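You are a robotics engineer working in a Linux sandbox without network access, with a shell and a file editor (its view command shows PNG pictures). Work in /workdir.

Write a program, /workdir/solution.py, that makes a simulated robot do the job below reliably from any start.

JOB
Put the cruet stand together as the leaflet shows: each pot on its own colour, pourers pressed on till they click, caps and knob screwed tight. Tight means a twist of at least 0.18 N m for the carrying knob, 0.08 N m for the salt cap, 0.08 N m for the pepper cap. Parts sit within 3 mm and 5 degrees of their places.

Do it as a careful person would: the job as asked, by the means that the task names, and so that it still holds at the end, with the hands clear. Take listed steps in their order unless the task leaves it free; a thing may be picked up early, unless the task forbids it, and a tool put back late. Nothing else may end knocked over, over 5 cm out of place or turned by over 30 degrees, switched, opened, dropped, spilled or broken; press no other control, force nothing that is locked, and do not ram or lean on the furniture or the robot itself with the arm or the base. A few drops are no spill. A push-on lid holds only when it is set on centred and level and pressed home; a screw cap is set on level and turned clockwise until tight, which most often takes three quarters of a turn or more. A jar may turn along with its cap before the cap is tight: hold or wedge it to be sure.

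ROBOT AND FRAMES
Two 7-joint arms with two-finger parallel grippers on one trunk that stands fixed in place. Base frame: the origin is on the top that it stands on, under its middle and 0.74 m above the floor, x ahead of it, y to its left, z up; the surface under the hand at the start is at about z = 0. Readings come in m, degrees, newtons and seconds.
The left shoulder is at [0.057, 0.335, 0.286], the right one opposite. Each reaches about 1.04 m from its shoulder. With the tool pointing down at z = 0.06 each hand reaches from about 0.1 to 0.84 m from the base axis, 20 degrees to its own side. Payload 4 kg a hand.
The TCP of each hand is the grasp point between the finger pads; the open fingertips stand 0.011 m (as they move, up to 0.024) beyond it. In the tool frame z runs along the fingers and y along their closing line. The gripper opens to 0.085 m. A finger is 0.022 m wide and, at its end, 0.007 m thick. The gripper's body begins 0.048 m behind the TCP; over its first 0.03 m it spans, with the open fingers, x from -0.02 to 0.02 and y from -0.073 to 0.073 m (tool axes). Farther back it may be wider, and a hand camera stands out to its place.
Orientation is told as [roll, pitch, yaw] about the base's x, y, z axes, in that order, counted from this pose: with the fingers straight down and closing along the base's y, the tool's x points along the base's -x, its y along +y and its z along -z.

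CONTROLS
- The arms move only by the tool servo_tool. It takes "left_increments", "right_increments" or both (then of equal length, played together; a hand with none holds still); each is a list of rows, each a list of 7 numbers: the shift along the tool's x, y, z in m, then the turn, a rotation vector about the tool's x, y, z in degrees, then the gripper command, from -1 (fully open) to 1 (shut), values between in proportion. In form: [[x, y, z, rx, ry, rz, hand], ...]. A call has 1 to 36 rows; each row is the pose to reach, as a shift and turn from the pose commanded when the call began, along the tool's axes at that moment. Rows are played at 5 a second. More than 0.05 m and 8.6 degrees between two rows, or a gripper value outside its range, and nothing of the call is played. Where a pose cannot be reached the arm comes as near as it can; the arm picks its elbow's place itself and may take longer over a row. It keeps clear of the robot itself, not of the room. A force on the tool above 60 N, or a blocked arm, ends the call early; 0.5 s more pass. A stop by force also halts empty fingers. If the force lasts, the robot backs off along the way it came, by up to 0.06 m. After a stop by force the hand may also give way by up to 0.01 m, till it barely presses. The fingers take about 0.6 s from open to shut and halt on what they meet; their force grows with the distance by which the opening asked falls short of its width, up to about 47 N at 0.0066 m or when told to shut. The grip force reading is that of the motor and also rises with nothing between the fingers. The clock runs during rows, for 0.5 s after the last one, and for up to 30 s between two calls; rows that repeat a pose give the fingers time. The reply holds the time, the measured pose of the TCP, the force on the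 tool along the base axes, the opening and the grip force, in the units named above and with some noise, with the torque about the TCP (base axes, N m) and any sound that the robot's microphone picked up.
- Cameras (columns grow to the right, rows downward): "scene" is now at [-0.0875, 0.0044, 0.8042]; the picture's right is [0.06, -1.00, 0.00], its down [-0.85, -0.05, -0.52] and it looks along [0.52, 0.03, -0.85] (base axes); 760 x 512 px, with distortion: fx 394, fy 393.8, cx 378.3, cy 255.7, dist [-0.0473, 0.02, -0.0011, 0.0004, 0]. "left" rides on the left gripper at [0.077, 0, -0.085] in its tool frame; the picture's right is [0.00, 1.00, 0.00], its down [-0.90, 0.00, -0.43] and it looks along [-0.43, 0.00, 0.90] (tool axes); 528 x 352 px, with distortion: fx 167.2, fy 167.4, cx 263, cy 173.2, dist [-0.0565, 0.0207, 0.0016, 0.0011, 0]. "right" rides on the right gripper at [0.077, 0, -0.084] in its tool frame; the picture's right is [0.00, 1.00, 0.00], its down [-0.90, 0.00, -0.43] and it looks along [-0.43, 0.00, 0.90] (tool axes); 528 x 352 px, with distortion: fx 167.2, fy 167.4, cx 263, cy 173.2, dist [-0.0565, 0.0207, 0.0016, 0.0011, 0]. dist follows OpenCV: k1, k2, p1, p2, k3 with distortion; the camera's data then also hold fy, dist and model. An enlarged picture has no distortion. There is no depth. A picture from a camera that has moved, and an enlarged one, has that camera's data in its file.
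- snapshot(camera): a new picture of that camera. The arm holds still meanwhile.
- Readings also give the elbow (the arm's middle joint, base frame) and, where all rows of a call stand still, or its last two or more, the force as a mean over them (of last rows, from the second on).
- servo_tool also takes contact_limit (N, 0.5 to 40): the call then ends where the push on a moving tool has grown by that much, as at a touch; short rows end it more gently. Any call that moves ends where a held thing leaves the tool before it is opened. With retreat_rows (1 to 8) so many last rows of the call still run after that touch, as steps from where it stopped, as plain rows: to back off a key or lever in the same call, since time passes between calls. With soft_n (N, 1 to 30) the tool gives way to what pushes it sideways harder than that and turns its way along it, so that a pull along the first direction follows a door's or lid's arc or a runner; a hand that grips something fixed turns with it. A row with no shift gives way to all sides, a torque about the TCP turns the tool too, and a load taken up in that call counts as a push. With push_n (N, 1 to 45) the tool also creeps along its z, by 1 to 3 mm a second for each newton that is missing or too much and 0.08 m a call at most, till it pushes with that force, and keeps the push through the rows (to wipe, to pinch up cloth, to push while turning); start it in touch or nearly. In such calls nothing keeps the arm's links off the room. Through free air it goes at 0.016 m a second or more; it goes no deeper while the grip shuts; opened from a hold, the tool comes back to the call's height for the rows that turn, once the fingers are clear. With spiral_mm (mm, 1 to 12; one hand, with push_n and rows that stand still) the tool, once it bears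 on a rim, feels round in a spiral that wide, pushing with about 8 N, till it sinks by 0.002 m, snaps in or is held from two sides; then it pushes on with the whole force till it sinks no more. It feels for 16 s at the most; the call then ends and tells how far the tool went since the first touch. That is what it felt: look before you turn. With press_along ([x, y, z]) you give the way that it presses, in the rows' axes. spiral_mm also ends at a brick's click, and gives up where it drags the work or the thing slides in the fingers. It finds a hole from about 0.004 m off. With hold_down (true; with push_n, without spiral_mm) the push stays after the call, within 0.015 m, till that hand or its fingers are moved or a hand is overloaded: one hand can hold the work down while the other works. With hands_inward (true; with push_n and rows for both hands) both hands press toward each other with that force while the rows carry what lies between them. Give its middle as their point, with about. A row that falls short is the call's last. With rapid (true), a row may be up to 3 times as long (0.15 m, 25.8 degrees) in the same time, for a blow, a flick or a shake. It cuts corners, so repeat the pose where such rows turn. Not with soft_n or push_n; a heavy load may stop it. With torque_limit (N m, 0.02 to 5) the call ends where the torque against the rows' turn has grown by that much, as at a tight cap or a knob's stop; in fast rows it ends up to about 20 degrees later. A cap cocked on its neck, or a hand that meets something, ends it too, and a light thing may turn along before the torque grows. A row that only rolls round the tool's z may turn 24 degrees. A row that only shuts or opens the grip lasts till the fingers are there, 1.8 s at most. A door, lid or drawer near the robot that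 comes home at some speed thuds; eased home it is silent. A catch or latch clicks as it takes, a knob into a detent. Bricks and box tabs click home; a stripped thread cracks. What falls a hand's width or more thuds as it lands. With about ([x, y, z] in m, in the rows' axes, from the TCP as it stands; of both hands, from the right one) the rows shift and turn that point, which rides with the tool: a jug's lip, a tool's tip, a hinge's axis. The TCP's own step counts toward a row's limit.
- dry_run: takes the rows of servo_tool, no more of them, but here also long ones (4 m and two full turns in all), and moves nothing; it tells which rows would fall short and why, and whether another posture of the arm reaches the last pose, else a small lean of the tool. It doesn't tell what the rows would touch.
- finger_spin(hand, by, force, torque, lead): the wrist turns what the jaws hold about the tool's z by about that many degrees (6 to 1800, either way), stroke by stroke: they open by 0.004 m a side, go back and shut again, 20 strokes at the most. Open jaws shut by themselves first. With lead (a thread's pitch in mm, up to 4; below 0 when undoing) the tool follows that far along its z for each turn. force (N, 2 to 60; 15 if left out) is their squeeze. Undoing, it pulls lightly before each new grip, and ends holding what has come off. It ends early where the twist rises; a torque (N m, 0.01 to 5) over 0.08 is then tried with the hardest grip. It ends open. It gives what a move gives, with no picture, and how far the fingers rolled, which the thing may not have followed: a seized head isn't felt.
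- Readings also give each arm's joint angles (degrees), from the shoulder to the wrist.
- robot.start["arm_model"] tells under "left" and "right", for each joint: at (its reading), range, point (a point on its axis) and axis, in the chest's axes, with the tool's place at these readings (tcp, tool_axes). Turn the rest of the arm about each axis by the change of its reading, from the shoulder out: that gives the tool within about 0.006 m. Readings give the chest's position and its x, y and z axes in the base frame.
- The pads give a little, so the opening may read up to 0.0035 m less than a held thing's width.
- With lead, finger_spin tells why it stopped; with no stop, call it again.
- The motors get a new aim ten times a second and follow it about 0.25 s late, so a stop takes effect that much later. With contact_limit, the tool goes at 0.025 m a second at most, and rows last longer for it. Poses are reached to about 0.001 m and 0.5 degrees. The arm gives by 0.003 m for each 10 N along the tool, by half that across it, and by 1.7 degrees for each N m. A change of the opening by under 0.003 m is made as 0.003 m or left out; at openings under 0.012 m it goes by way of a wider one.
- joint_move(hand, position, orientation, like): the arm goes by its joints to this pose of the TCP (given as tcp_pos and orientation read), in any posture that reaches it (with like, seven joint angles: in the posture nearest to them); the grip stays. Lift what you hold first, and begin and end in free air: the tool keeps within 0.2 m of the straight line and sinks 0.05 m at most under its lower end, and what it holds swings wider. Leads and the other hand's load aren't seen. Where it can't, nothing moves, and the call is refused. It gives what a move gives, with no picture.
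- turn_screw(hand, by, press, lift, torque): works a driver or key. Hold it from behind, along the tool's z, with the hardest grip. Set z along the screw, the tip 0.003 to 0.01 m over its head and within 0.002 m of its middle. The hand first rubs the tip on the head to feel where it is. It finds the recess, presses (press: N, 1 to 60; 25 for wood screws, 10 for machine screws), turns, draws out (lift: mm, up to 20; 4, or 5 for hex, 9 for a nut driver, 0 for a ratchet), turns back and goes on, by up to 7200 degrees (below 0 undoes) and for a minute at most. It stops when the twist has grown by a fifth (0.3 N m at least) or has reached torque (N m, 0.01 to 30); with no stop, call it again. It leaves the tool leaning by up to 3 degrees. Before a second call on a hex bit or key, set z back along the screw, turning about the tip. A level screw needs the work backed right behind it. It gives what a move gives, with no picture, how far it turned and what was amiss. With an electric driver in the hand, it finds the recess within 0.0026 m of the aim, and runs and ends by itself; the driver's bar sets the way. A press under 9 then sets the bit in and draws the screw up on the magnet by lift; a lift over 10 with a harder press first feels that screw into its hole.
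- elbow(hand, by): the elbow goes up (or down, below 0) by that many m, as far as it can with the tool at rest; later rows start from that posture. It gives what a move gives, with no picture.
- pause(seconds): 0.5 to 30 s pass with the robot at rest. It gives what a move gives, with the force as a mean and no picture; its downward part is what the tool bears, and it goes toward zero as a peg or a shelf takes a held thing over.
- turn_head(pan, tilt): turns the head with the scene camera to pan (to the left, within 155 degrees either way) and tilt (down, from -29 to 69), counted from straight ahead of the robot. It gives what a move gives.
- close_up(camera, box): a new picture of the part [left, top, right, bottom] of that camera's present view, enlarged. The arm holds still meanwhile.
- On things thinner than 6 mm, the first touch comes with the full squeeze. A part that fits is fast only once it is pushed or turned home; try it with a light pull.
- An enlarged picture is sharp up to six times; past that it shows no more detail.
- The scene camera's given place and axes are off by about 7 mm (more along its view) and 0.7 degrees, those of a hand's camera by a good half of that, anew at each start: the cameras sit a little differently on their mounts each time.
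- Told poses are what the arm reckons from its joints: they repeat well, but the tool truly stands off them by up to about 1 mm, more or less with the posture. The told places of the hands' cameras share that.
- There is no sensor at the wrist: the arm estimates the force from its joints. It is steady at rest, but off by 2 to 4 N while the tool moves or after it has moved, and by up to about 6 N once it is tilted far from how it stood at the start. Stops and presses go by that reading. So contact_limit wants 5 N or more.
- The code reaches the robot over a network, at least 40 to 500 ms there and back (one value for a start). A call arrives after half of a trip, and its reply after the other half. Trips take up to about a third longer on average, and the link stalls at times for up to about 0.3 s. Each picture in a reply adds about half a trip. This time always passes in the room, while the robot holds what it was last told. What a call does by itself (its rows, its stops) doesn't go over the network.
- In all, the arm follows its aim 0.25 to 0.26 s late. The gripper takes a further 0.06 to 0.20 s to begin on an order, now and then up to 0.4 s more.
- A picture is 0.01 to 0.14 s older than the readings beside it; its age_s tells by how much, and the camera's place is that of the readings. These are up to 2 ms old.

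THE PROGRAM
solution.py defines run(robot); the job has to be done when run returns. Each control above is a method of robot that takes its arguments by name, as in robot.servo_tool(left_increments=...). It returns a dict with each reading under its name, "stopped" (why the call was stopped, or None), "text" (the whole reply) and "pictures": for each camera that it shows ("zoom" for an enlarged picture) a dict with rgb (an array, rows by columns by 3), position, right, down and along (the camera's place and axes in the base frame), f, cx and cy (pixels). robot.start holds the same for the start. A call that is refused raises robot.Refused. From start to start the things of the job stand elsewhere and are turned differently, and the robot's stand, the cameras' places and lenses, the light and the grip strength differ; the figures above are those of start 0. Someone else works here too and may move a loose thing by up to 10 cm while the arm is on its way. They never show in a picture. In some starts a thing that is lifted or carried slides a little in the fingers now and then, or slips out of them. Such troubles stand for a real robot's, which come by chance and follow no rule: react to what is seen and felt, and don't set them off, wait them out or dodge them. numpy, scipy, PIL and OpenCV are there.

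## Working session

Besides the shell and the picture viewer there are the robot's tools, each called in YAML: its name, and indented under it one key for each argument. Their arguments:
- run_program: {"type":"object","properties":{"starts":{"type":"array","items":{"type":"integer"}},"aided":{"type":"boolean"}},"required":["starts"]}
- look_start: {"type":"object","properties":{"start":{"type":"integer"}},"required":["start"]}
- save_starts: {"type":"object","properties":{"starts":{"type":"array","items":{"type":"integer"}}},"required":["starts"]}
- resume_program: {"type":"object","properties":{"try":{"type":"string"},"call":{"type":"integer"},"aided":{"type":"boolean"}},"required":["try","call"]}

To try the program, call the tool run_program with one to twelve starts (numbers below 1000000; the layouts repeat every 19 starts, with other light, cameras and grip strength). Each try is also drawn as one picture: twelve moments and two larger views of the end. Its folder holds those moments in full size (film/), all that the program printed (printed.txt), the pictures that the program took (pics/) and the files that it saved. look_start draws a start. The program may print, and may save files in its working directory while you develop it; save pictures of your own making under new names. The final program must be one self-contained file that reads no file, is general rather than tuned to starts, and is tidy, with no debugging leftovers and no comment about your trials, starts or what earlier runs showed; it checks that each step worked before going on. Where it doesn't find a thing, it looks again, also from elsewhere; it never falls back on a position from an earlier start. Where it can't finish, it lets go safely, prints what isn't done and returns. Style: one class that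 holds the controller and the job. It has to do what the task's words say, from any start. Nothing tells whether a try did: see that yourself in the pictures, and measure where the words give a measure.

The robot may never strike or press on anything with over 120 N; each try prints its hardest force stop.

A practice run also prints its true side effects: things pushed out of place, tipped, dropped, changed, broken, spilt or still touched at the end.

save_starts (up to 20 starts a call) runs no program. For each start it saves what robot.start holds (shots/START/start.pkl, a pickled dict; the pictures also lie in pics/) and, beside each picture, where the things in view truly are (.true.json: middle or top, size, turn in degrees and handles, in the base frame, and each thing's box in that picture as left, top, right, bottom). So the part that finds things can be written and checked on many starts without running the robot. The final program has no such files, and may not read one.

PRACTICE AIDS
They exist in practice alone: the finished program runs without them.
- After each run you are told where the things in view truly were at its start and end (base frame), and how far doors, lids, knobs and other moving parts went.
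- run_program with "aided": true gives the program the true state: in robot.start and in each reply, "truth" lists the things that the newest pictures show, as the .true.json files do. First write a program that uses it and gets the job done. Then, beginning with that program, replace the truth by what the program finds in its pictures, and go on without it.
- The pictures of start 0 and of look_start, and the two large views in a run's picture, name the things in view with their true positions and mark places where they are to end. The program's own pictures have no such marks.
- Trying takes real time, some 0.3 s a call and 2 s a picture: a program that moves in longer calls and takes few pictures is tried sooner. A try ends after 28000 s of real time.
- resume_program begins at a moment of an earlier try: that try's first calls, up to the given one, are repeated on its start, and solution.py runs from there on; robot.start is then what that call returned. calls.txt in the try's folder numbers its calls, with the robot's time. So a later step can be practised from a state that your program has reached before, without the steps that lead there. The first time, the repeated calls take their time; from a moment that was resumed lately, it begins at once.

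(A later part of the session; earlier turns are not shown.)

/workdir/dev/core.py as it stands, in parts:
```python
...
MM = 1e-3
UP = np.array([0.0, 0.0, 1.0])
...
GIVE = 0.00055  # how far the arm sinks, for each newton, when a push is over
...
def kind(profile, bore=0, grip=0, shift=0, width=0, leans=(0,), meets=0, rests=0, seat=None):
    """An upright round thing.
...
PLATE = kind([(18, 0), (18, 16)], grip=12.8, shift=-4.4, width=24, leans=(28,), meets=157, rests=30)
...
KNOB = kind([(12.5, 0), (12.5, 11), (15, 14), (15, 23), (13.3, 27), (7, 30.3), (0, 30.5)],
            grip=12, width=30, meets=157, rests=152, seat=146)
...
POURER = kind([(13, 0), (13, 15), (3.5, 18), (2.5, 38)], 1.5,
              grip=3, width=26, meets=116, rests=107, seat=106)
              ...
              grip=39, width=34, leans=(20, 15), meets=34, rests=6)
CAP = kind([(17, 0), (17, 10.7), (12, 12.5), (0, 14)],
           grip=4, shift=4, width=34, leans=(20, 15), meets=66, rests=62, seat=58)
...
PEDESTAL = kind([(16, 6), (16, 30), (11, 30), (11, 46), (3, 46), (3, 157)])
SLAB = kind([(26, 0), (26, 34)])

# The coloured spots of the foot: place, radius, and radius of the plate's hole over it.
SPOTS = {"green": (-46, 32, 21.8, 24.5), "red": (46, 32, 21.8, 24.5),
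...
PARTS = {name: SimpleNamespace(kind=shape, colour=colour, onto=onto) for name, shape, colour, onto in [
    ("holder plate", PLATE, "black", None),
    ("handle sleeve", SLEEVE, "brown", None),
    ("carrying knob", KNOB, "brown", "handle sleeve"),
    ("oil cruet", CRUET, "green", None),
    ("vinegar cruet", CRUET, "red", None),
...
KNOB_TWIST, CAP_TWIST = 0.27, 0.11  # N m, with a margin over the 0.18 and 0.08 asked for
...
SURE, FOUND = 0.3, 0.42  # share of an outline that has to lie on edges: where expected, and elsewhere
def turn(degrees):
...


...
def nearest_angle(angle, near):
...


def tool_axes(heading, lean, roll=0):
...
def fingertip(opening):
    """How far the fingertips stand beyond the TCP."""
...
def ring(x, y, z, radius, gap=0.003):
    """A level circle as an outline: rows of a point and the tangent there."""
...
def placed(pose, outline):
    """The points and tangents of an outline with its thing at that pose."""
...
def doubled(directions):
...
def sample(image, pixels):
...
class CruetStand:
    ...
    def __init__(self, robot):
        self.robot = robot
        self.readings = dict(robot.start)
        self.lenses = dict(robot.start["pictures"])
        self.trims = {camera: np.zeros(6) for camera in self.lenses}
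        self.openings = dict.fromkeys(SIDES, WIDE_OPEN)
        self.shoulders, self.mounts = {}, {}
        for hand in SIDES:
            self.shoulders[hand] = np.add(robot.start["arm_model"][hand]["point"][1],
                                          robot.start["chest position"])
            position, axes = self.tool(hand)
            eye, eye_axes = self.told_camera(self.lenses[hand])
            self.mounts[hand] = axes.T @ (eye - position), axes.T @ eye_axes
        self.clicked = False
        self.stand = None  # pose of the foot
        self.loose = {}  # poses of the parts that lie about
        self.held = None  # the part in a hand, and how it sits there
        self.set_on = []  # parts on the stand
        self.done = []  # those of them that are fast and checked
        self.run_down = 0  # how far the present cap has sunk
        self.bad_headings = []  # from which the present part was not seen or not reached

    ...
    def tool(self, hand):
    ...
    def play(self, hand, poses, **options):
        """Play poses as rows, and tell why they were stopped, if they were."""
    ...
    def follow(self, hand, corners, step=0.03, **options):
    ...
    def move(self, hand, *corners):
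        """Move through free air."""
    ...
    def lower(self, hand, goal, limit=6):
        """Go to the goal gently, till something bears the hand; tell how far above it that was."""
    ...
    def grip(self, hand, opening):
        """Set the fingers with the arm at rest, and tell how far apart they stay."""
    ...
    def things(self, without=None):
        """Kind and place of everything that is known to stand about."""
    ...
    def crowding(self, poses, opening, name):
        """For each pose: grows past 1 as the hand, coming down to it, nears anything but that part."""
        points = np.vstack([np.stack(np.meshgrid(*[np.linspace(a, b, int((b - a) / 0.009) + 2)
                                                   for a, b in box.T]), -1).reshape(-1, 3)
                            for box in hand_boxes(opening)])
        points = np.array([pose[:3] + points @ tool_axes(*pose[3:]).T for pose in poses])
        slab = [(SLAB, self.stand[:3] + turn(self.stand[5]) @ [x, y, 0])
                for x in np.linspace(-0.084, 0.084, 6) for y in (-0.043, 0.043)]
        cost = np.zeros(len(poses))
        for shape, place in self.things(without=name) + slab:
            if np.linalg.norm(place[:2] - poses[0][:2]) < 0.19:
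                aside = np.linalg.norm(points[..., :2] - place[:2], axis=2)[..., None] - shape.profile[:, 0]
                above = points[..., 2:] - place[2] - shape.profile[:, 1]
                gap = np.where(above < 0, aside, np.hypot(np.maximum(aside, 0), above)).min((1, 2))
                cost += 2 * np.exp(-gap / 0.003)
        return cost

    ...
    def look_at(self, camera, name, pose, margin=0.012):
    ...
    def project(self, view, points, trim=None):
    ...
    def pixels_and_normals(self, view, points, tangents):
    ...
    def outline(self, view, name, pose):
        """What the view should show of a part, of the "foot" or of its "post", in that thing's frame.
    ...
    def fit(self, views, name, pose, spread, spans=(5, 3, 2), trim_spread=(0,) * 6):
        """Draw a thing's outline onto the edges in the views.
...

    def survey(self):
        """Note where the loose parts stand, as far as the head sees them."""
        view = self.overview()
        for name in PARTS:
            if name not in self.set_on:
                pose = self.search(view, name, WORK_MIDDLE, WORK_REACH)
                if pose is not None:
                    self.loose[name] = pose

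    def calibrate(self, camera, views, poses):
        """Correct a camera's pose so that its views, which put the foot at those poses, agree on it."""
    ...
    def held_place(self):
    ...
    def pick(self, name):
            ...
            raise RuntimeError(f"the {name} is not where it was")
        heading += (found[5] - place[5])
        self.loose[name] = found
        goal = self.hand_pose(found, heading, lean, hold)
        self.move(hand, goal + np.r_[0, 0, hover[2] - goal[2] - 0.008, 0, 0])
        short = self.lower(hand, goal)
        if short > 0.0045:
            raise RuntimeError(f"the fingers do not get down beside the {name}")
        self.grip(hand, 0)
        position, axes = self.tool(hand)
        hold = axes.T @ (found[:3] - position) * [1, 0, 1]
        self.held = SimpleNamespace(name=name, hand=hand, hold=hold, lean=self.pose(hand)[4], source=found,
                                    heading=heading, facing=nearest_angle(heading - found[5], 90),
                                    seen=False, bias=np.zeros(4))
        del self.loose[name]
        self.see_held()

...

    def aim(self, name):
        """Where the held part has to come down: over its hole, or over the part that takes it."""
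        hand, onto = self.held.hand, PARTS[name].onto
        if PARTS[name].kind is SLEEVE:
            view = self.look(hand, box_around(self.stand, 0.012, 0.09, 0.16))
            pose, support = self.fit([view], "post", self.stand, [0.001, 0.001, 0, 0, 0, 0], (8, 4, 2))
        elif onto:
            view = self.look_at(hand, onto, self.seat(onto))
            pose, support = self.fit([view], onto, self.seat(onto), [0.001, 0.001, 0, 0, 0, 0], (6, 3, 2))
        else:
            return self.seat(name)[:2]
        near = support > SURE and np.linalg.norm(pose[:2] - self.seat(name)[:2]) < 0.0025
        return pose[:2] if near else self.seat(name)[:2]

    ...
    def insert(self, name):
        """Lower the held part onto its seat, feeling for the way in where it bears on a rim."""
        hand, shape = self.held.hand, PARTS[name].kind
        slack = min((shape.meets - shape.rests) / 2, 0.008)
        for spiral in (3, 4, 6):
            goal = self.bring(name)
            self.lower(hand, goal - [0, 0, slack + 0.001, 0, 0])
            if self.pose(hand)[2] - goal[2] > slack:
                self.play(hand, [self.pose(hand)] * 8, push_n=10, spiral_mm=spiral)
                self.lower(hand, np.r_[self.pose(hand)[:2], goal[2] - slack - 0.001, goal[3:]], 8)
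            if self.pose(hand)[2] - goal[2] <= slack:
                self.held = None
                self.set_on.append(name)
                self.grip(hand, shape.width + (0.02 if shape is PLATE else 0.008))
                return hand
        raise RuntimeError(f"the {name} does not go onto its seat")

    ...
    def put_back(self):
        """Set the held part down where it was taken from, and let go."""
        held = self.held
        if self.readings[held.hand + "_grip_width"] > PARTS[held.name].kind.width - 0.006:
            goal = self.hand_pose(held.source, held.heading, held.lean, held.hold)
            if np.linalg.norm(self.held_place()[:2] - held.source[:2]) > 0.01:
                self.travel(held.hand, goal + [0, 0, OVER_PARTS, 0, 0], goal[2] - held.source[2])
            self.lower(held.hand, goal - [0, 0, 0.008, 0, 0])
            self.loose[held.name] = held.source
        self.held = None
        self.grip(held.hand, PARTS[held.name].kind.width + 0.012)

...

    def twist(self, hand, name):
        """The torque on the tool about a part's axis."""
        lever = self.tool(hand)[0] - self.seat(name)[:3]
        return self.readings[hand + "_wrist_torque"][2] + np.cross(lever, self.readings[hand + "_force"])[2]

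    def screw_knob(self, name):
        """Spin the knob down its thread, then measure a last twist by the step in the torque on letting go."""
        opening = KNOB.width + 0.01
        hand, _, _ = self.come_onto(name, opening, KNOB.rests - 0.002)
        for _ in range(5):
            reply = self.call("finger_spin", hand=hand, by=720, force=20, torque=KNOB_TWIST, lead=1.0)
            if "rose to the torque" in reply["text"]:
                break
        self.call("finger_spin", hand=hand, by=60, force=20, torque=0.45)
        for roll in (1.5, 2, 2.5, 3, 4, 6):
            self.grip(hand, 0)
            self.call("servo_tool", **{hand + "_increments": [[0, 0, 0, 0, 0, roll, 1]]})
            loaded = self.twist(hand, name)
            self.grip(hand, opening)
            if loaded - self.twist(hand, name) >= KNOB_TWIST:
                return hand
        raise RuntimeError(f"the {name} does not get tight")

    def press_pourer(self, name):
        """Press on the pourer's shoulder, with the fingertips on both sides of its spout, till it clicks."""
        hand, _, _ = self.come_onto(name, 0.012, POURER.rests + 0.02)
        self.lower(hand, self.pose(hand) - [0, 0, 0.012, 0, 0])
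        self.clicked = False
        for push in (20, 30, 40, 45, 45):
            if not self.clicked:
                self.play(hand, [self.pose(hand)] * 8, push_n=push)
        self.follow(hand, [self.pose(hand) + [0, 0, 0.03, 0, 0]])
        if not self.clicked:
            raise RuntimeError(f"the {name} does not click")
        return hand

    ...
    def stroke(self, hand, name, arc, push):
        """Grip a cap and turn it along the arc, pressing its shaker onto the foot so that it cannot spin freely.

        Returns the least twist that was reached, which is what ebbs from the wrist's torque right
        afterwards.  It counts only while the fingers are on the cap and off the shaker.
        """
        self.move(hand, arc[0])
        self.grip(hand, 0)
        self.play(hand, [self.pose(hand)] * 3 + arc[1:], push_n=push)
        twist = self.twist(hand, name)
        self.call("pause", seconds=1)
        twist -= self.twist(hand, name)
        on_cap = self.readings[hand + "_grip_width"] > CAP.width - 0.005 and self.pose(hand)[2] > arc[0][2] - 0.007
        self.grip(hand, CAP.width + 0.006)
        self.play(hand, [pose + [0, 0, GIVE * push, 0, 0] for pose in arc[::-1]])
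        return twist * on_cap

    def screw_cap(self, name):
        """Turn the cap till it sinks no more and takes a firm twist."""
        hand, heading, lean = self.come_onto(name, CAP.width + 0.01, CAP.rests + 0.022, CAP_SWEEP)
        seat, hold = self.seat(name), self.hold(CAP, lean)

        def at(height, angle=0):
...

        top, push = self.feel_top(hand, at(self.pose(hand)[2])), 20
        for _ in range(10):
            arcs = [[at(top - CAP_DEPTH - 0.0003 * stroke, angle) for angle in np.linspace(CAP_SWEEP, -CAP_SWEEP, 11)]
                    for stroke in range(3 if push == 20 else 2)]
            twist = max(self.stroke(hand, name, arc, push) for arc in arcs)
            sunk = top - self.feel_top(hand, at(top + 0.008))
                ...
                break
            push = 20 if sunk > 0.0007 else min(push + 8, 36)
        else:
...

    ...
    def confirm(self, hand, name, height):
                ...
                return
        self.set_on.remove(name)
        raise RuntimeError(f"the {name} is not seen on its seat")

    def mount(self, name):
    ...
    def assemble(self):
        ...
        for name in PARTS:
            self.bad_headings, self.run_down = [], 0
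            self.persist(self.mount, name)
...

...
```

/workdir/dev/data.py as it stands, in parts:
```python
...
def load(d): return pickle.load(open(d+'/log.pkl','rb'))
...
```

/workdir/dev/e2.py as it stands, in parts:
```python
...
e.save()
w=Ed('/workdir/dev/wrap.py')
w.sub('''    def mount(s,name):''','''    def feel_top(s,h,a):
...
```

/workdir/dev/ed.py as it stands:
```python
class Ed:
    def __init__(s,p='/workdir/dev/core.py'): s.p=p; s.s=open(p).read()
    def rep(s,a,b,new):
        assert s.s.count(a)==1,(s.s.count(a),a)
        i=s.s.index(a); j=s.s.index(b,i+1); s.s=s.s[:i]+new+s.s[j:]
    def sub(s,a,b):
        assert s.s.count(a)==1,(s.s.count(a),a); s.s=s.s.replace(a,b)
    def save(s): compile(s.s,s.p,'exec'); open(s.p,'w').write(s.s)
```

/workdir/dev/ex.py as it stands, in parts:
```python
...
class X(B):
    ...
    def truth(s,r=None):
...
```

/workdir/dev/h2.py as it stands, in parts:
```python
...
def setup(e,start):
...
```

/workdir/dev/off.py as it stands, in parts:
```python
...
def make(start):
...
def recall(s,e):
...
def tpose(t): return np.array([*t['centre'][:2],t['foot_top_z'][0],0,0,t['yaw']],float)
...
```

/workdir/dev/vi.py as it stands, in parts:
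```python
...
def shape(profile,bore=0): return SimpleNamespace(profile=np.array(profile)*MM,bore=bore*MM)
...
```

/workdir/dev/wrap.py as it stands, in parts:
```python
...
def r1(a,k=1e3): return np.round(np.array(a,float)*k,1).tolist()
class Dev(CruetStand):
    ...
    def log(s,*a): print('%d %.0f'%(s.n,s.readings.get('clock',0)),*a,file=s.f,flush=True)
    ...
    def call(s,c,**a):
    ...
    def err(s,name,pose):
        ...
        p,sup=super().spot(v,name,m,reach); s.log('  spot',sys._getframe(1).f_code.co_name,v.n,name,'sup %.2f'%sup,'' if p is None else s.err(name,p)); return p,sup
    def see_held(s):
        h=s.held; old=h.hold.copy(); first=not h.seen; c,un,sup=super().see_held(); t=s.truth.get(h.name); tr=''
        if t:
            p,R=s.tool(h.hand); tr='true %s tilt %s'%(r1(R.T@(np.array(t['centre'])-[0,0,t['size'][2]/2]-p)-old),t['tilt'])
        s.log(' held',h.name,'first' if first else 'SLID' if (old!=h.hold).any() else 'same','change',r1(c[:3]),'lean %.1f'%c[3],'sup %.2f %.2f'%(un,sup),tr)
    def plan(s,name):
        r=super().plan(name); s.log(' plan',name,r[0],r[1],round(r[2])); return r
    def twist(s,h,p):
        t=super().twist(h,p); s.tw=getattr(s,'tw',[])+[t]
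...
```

```bash
cd /workdir/dev; cat > h3.py <<'EOF'
from h2 import *
core.CAP.profile=np.array([(16.8,0),(16.8,11.2),(12,12.7),(0,14)])*MM
C=[setup(*d) for d in D]; R_=collections.defaultdict(list)
for s,v,h,p,R in C:
    plate=h.name=='holder plate'
    g,su=s.fit([v],h.name,p,[.0002,.0002,.003,0,0,plate],(20,12,6,3,2))
    f,sup=s.fit([v],h.name,p,[.003,.003,.003,0,4,plate],(20,12,6,3,2))
    o=s.outline(v,h.name,g)[0]; a,n=s.pixels_and_normals(v,*placed(g,o)); b=s.project(v,placed(f,o)[0]); 
    dist=np.linalg.norm(placed(g,o)[0].mean(0)-v.origin)
    d=np.abs(((b-a)*n).sum(1))*dist/v.f*1e3
    q=p+[0,0,.005,0,0,0]; g2,su2=s.fit([v],h.name,q,[.0002,.0002,.003,0,0,plate],(20,12,6,3,2))
    R_[h.name.split()[-1]].append([(g-p)[2]*1e3,su,sup-su,*(R.T@(f-p)[:3]*1e3)[[0,2]],(f-p)[4],np.percentile(d,80),(g2-g)[2]*1e3])
print('dz | sup | gain | x | z | tilt | d80 | recover')
for k,r in R_.items():
    r=np.array(r); print(k.ljust(8),len(r),' | '.join('%.1f %.1f %.1f'%tuple(np.percentile(r[:,i],[0,50,100])) for i in range(r.shape[1])))
EOF
time python h3.py
```

```text
dz | sup | gain | x | z | tilt | d80 | recover
plate    12 -0.0 0.6 1.3 | 0.7 0.8 0.8 | -0.0 0.0 0.0 | -0.4 -0.1 0.2 | -1.3 -0.6 -0.1 | -0.2 -0.1 0.2 | 0.1 0.1 0.2 | -0.0 0.0 0.0
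sleeve   12 -1.1 -0.5 0.8 | 0.2 0.6 0.7 | -0.0 0.0 0.5 | -1.0 -0.6 0.3 | 0.0 1.8 2.9 | -1.3 -0.5 0.2 | 0.1 0.3 1.1 | 2.6 5.9 7.1
knob     12 -0.4 0.2 1.4 | 0.4 0.7 0.8 | -0.0 0.1 0.4 | -1.3 -0.7 -0.1 | -0.5 0.3 0.8 | -1.2 0.8 1.4 | 0.2 0.3 1.0 | 0.0 0.1 0.2
cruet    48 -1.0 0.3 1.8 | 0.2 0.5 0.7 | -0.1 0.0 0.5 | -2.1 -0.6 1.3 | -2.4 -0.2 1.1 | -0.5 0.3 0.8 | 0.1 0.3 1.3 | -0.0 0.0 1.3
pourer   48 -1.6 -0.1 1.4 | 0.2 0.5 0.6 | -0.0 0.1 0.4 | -2.8 -2.0 1.0 | -1.4 2.6 3.8 | -2.3 -1.5 3.6 | 0.2 0.6 0.9 | 0.0 0.1 1.0
shaker   48 -2.2 0.3 1.4 | 0.4 0.5 0.6 | -0.0 0.1 0.2 | -2.5 -1.5 -0.1 | -0.4 0.5 3.6 | -1.8 1.4 1.7 | 0.2 0.4 1.2 | 0.0 1.3 9.7
cap      44 -0.5 0.4 1.8 | 0.3 0.8 0.9 | -0.2 0.0 0.4 | -2.2 -0.2 0.8 | -1.5 -0.3 2.1 | -0.5 0.0 5.0 | 0.0 0.1 1.8 | 0.0 0.0 5.0
bottle   20 -0.8 0.6 1.4 | 0.3 0.5 0.7 | -0.0 0.0 0.2 | -1.4 0.1 1.2 | -2.6 -1.3 0.4 | -0.1 0.5 1.2 | 0.1 0.3 0.7 | 0.0 0.1 1.6
pot      20 -0.9 0.7 1.9 | 0.4 0.6 0.7 | -0.0 0.1 0.2 | -0.6 0.3 1.2 | -2.8 -1.6 0.9 | -2.0 0.8 2.2 | 0.1 0.4 0.8 | 0.0 0.1 1.2
real	0m37.952s
user	0m36.788s
sys	0m1.313s
```

```bash
cd /workdir/dev; cat > e3.py <<'EOF'
from ed import Ed
e=Ed()
e.sub("CAP = kind([(17, 0), (17, 10.7), (12, 12.5), (0, 14)],","CAP = kind([(16.8, 0), (16.8, 11.2), (12, 12.7), (0, 14)],")
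e.sub("SLAB = kind([(26, 0), (26, 34)])\n","SLAB = kind([(26, 0), (26, 34)])\nRIM = kind([(1000, 0), (1000, 12)])  # all that lies beyond a tray's rim\n")
e.sub('''        self.run_down = 0  # how far''','''        self.rims = []  # near the present part
        self.run_down = 0  # how far''')
e.sub('''        for shape, place in self.things(without=name) + slab:
            if np.linalg.norm(place[:2] - poses[0][:2]) < 0.19:''','''        for shape, place in self.things(without=name) + slab + self.rims:
            if np.linalg.norm(place[:2] - poses[0][:2]) < 0.17 + shape.profile[0, 0]:''')
e.sub('''    def survey(self):''','''    def rims_near(self, view, place):
        """The long straight edges that pass a place closely, taken for rims of trays."""
        spokes, offsets = ring(0, 0, 0, 1, np.pi / 90), np.arange(0.012, 0.04, 0.0007)
        (radius, height), outward, along = RIM.profile[-1], spokes[:, None, :3], spokes[:, None, 3:]
        points = np.r_[place[:2], height] + offsets[:, None, None, None] * outward \\
            + np.linspace(-0.05, 0.05, 30)[:, None] * along
        pixels, normals = self.pixels_and_normals(view, points, along)
        found = sample(view.grain, pixels.reshape(-1, 30, 2)).reshape(pixels.shape)
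        score = (found * doubled(normals)).sum(3).mean(2)
        peaks = (score == maximum_filter(score, (len(offsets), 41), mode=("nearest", "wrap"))) & (score > 0.45)
        return [(RIM, np.r_[place[:2], 0] + (offsets[i] - 0.002 + radius) * spokes[j, :3]) for i, j in np.argwhere(peaks)]

    def survey(self):''')
e.sub('''                self.loose[name] = pose
                return view
''','''                self.loose[name], self.rims = pose, self.rims_near(wide, pose)
                return view
''')
e.rep('''        self.grip(hand, 0)
        position, axes = self.tool(hand)
        hold = axes.T''','''    def aim(self, name):''','''        if not self.holds(self.grip(hand, 0), shape):
            self.grip(hand, shape.width + 0.012)
            raise RuntimeError(f"the fingers do not shut on the {name} alone")
        position, axes = self.tool(hand)
        self.held = SimpleNamespace(
            name=name, hand=hand, hold=axes.T @ (found[:3] - position) * [1, 0, 1], lean=self.pose(hand)[4],
            source=found, heading=heading, facing=nearest_angle(heading - found[5], 90))
        del self.loose[name]

    @staticmethod
    def holds(opening, shape):
        return -0.004 < opening - shape.width < 0.0014

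    def see_held(self):
        """Make sure that the part is in the hand, and allow for it if it has slid down or tipped there."""
        held, shape = self.held, PARTS[self.held.name].kind
        if not self.holds(self.readings[held.hand + "_grip_width"], shape):
            raise RuntimeError(f"the {held.name} is not in the fingers")
        heading, lean = self.pose(held.hand)[3:]
        back = -1 if shape is PLATE and held.facing > 90 else 1
        pose = np.r_[self.held_place(), 0, back * (lean - held.lean), heading + 90 * (1 - back)]
        view = self.look_at(held.hand, held.name, pose, 0.015)
        fits = [self.fit([view], held.name, pose - [0, 0, drop, 0, 0, 0],
                         [0.0002, 0.0002, 0.003, 0, 0, shape is PLATE], (8, 4, 2)) for drop in (0, 0.004, 0.008, 0.012)]
        found, support = max(fits, key=lambda fit: fit[1] + 0.15 * (abs(fit[0][2] - pose[2]) < 0.0025))
        tipped, better = self.fit([view], held.name, pose, [0.003, 0.003, 0.003, 0, 4, shape is PLATE], (20, 12, 6, 3, 2))
        if better > max(FOUND, support + 0.2) and abs(tipped[4] - pose[4]) > 6:
            found = tipped
        elif support < SURE or pose[2] - found[2] < 0.0025:
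            return
        held.hold = held.hold + self.tool(held.hand)[1].T @ (found - pose)[:3] * [1, 0, 1]
        held.lean += back * (pose[4] - found[4])

''')
e.sub("slack = min((shape.meets - shape.rests) / 2, 0.008)","slack = min((shape.meets - shape.rests) / 2, 0.012)")
e.sub("if self.readings[held.hand + \"_grip_width\"] > PARTS[held.name].kind.width - 0.006:","if self.readings[held.hand + \"_grip_width\"] > PARTS[held.name].kind.width - 0.006:")
e.sub('''    def twist(self, hand, name):''','''    def missing(self, name):
        """The error for a part that turns out not to be on the stand."""
        self.set_on.remove(name)
        return RuntimeError(f"the {name} is not on its seat")

    def twist(self, hand, name):''')
e.sub('''        self.set_on.remove(name)
        raise RuntimeError(f"the {name} is not seen on its seat")
''','''        raise self.missing(name)
''')
e.sub('''        for _ in range(5):
            reply = self.call("finger_spin"''','''        if self.grip(hand, 0) < KNOB.width - 0.008:
            raise self.missing(name)
        for _ in range(5):
            reply = self.call("finger_spin"''')
e.sub('''        self.lower(hand, self.pose(hand) - [0, 0, 0.012, 0, 0])
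        self.clicked = False
        for push in (20, 30, 40, 45, 45):
            if not self.clicked:
''','''        if self.lower(hand, self.pose(hand) - [0, 0, 0.012, 0, 0]) < 0.002:
            raise self.missing(name)
        self.clicked = False
        for push in (20, 30, 40, 45, 45):
            if not self.clicked and self.readings[hand + "_grip_width"] < 0.016:
''')
e.rep('''        Returns the least twist that was reached''','''    def screw_cap''','''        Returns the least twist that was reached, which is what ebbs from the wrist's torque right afterwards.
        """
        self.move(hand, arc[0])
        self.grip(hand, 0)
        self.play(hand, [self.pose(hand)] * 3 + arc[1:], push_n=push)
        twist = self.twist(hand, name)
        self.call("pause", seconds=1)
        twist -= self.twist(hand, name)
        gripped = self.holds(self.readings[hand + "_grip_width"], CAP)
        self.grip(hand, CAP.width + 0.006)
        self.follow(hand, [pose + [0, 0, GIVE * push, 0, 0] for pose in arc[::-1]])
        return twist * gripped

''')
e.sub('''        for _ in range(10):
            arcs =''','''        for _ in range(10):
            if top < CAP.seat + 0.037:
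                raise self.missing(name)
            arcs =''')
e.sub("push = 20 if sunk > 0.0007 else min(push + 8, 36)","push = 20 if sunk > 0.0007 and twist < CAP_TWIST else min(push + 8, 36)")
e.sub("self.bad_headings, self.run_down = [], 0","self.bad_headings, self.rims, self.run_down = [], [], 0")
e.save()
w=Ed('/workdir/dev/wrap.py')
w.rep('''    def see_held(s):''','''    def plan(s,name):''','''    def see_held(s):
        h=s.held; old=h.hold.copy(); ol=h.lean; super().see_held(); t=s.truth.get(h.name); tr=''
        if t:
            p,R=s.tool(h.hand); tr='true %s tilt %s'%(r1(R.T@(np.array(t['centre'])-[0,0,t['size'][2]/2]-p)-old),t['tilt'])
        s.log(' held',h.name,'SLID' if (old!=h.hold).any() else 'same','change',r1(h.hold-old),'lean %.1f'%(h.lean-ol),'sup 0 0',tr)
    def rims_near(s,v,p):
        r=super().rims_near(v,p); s.log(' rims',[(round(np.degrees(np.arctan2(*(c-p[:3])[1::-1]))),round(np.hypot(*(c-p[:3])[:2])*1e3-1000)) for _,c in r]); return r
''')
w.save()
EOF
python e3.py; cat > h4.py <<'EOF'
from h2 import *
R_=collections.defaultdict(lambda:collections.defaultdict(list))
for e,start in D:
    for tag,dz,dx,dt in(('none',0,0,0),('z4',.004,0,0),('z9',.009,0,0),('x3',0,.003,0),('t10',0,0,10)):
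        s,v,h,p,R=setup(e,start); true=h.hold.copy(); tl=h.lean; sh=PARTS[h.name].kind
        from scipy.spatial.transform import Rotation
        g=np.array([0,0,fingertip(sh.width)-.008])
        h.hold=h.hold+R.T@UP*dz+[dx,0,0]
        if dt: h.lean+=dt; h.hold=g+tool_axes(0,h.lean).T@tool_axes(0,tl)@(h.hold-g)
        old=h.hold.copy(); s.look_at=lambda *a:v; s.readings[h.hand+'_grip_width']=sh.width
        s.see_held(); err=R@(h.hold-true)*1e3
        R_[h.name.split()[-1]][tag].append([(old!=h.hold).any(),np.hypot(*err[:2]),abs(err[2]),abs(h.lean-tl)])
for k,r in R_.items():
    print(k.ljust(7),' | '.join('%s %d/%d xy%.1f z%.1f t%.0f'%(t,np.sum(np.array(a)[:,0]),len(a),*np.percentile(np.array(a,float)[:,1:],90,axis=0)) for t,a in r.items()))
EOF
time python h4.py
cat > r1.py <<'EOF'
from off import *
import glob
n=0
for d in sorted(glob.glob('/workdir/runs/02[46]*')):
    L,start=load(d); s=make(start); out=[]
    for e,e2 in zip(L,L[1:]):
        if e['by']!='look_from_above<pick' or 'look_from_above' not in e2['by']: continue
        st=pickle.loads(e['state']); name=[k for k in PARTS if k not in st[3]][0]
        if PARTS[name].kind not in(CAP,POURER,KNOB): continue
        v=recall(s,e); p=tpose(e['truth'][name]); r=s.rims_near(v,p); n+=1
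        got=[(round(np.degrees(np.arctan2(*(c-p[:3])[1::-1]))),round(np.hypot(*(c-p[:3])[:2])*1e3-1000)) for _,c in r]; want=[]
        for t in e['truth'].values():
            if 'tray' in t['name']:
                l=(p[:3]-t['centre'])@turn(t['yaw']); o=np.abs(l[:2])-np.array(t['size'][:2])/2
                for i in(0,1):
                    if abs(o[i])<.04 and o[1-i]<.01: want.append((round(nearest_angle(t['yaw']+90*i+180*(l[i]*o[i]>0),0)),round(abs(o[i])*1e3-3*(o[i]<0))))
        if got or want: out.append('%s %s~%s'%(name[:6],got,want))
    print(d[-7:],'; '.join(out))
EOF
python r1.py
```

```text
plate   none 0/12 xy0.0 z0.0 t0 | z4 12/12 xy0.3 z0.9 t0 | z9 12/12 xy0.3 z0.9 t0 | x3 0/12 xy2.7 z1.4 t0 | t10 2/12 xy3.2 z1.2 t10
sleeve  none 0/12 xy0.0 z0.0 t0 | z4 10/12 xy0.1 z3.7 t0 | z9 11/12 xy0.1 z1.1 t0 | x3 0/12 xy3.0 z0.0 t0 | t10 0/12 xy15.0 z1.4 t10
knob    none 0/12 xy0.0 z0.0 t0 | z4 11/12 xy0.1 z1.1 t0 | z9 11/12 xy0.1 z3.2 t0 | x3 0/12 xy3.0 z0.0 t0 | t10 0/12 xy3.6 z0.4 t10
cruet   none 0/48 xy0.0 z0.0 t0 | z4 29/48 xy0.1 z4.0 t0 | z9 46/48 xy0.1 z1.0 t0 | x3 0/48 xy3.0 z0.0 t0 | t10 10/48 xy17.5 z1.6 t10
pourer  none 0/48 xy0.0 z0.0 t0 | z4 35/48 xy0.1 z4.0 t0 | z9 47/48 xy0.1 z1.4 t0 | x3 0/48 xy3.0 z0.0 t0 | t10 44/48 xy2.4 z3.4 t10
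shaker  none 0/48 xy0.0 z0.0 t0 | z4 45/48 xy0.1 z0.9 t0 | z9 38/48 xy0.1 z9.0 t0 | x3 1/48 xy2.8 z1.0 t0 | t10 46/48 xy2.5 z1.4 t2
cap     none 0/44 xy0.0 z0.0 t0 | z4 42/44 xy0.1 z1.1 t0 | z9 43/44 xy0.1 z1.1 t0 | x3 0/44 xy2.8 z1.0 t0 | t10 43/44 xy1.1 z1.2 t1
bottle  none 0/20 xy0.0 z0.0 t0 | z4 13/20 xy0.1 z4.0 t0 | z9 20/20 xy0.1 z1.6 t0 | x3 1/20 xy3.0 z0.0 t0 | t10 10/20 xy8.7 z2.2 t10
pot     none 0/20 xy0.0 z0.0 t0 | z4 10/20 xy0.1 z4.0 t0 | z9 19/20 xy0.1 z1.6 t0 | x3 3/20 xy3.0 z12.9 t0 | t10 4/20 xy8.7 z2.0 t10
real	2m24.442s
user	2m24.273s
sys	0m0.208s
Traceback (most recent call last):
  File "/workdir/dev/r1.py", line 9, in <module>
    if PARTS[name].kind not in(CAP,POURER,KNOB): continue
       ^^^^^^^^^^^^^^^^^^^^^^^^^^^^^^^^^^^^^^^^
ValueError: operands could not be broadcast together with shapes (4,2) (2,2) 
```

```bash
cd /workdir/dev; sed -i 's/if PARTS\[name\].kind not in(CAP,POURER,KNOB): continue/if name.split()[-1] not in("cap","pourer","knob"): continue/' r1.py; python r1.py
```

```text
_start1 carryi [(90, 37)]~[]; oil po [(-2, 37)]~[]; vinega [(-2, 35)]~[]; vinega [(-2, 34)]~[(-2, 34)]; vinega [(-2, 35)]~[(-2, 34)]
_start2 carryi [(92, 28)]~[(92, 27)]; oil po [(-106, 11), (0, 37)]~[]; oil po [(108, 13)]~[]; oil po [(-78, 12)]~[]; vinega [(0, 37)]~[]; salt c [(-88, 37)]~[]
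_start4 
_start6 
_start7 carryi [(134, 14)]~[]; carryi [(134, 13)]~[]; oil po [(0, 37)]~[]; vinega [(0, 37)]~[]; salt c [(-90, 37)]~[]
_start9 carryi [(90, 37)]~[]; oil po [(0, 34)]~[]; vinega [(0, 37)]~[]; salt c [(-90, 37)]~[]
start10 carryi [(90, 23)]~[(90, 22)]; oil po [(0, 37)]~[]; vinega [(0, 37)]~[]; salt c [(-90, 37)]~[]; pepper [(-88, 16)]~[]
start11 carryi [(-52, 13)]~[]; oil po [(0, 37)]~[]; vinega [(0, 34)]~[]; salt c [(-90, 37)]~[]
start12 carryi [(90, 32)]~[(89, 31)]; oil po [(0, 37)]~[]; vinega [(0, 34)]~[]
start13 oil po [(0, 35)]~[]; vinega [(0, 35)]~[]; salt c [(-88, 31)]~[(-88, 33)]
start14 carryi [(90, 37), (-94, 37)]~[]; oil po [(0, 36)]~[]; vinega [(0, 36)]~[]
_start4 carryi [(90, 26)]~[(90, 26)]; oil po [(0, 35)]~[]; vinega [(0, 35)]~[]; salt c [(90, 18), (-102, 21)]~[(90, 18)]
_start6 carryi [(90, 32)]~[(90, 31)]; oil po [(0, 33)]~[]; vinega [(0, 33)]~[]
_start8 carryi [(136, 24)]~[(135, 23)]; oil po [(46, 36)]~[]; vinega [(46, 36)]~[]; pepper [(-34, 15)]~[]
```

```bash
cd /workdir/dev; for th in 0.6 0.7; do sed "s/(score > 0.45)/(score > $th)/" core.py > /tmp/core_t.py; mkdir -p /tmp/ct; cp /tmp/core_t.py /tmp/ct/core.py; cp off.py data.py r1.py /tmp/ct/; (cd /tmp/ct; python r1.py | sed -E 's/[a-z ]+ \[\(-?[0-9]+, 3[3-7]\)\]~\[\];?//g'); echo; done
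```

```text
_start1 vinega [(-2, 34)]~[(-2, 34)]; vinega [(-2, 35)]~[(-2, 34)]
_start2 carryi [(92, 28)]~[(92, 27)];
_start4 
_start6 
_start7
_start9
start10 carryi [(90, 23)]~[(90, 22)];
start11
start12 carryi [(90, 32)]~[(89, 31)];
start13 salt c [(-88, 31)]~[(-88, 33)]
start14
_start4 carryi [(90, 26)]~[(90, 26)]; salt c [(90, 18)]~[(90, 18)]
_start6 carryi [(90, 32)]~[(90, 31)];
_start8 carryi [(136, 24)]~[(135, 23)];

_start1 vinega [(-2, 34)]~[(-2, 34)]; vinega [(-2, 35)]~[(-2, 34)]
_start2 carryi [(92, 28)]~[(92, 27)];
_start4 
_start6 
_start7
_start9
start10 carryi [(90, 23)]~[(90, 22)];
start11
start12 carryi [(90, 32)]~[(89, 31)];
start13 salt c [(-88, 31)]~[(-88, 33)]
start14
_start4 carryi [(90, 26)]~[(90, 26)]; salt c [(90, 18)]~[(90, 18)]
_start6 carryi [(90, 32)]~[(90, 31)];
_start8 carryi [(136, 24)]~[(135, 23)];
```

```bash
cd /workdir/dev; python - <<'EOF'
from ed import Ed
e=Ed()
e.sub("(score > 0.45)","(score > 0.6)")
e.sub("cost += 2 * np.exp(-gap / 0.003)","cost += 2 * np.exp(-np.maximum(gap, -0.002 if shape is RIM else -1) / 0.003)")
e.save()
EOF
python -c "import wrap"
```

```text
(no output)
```

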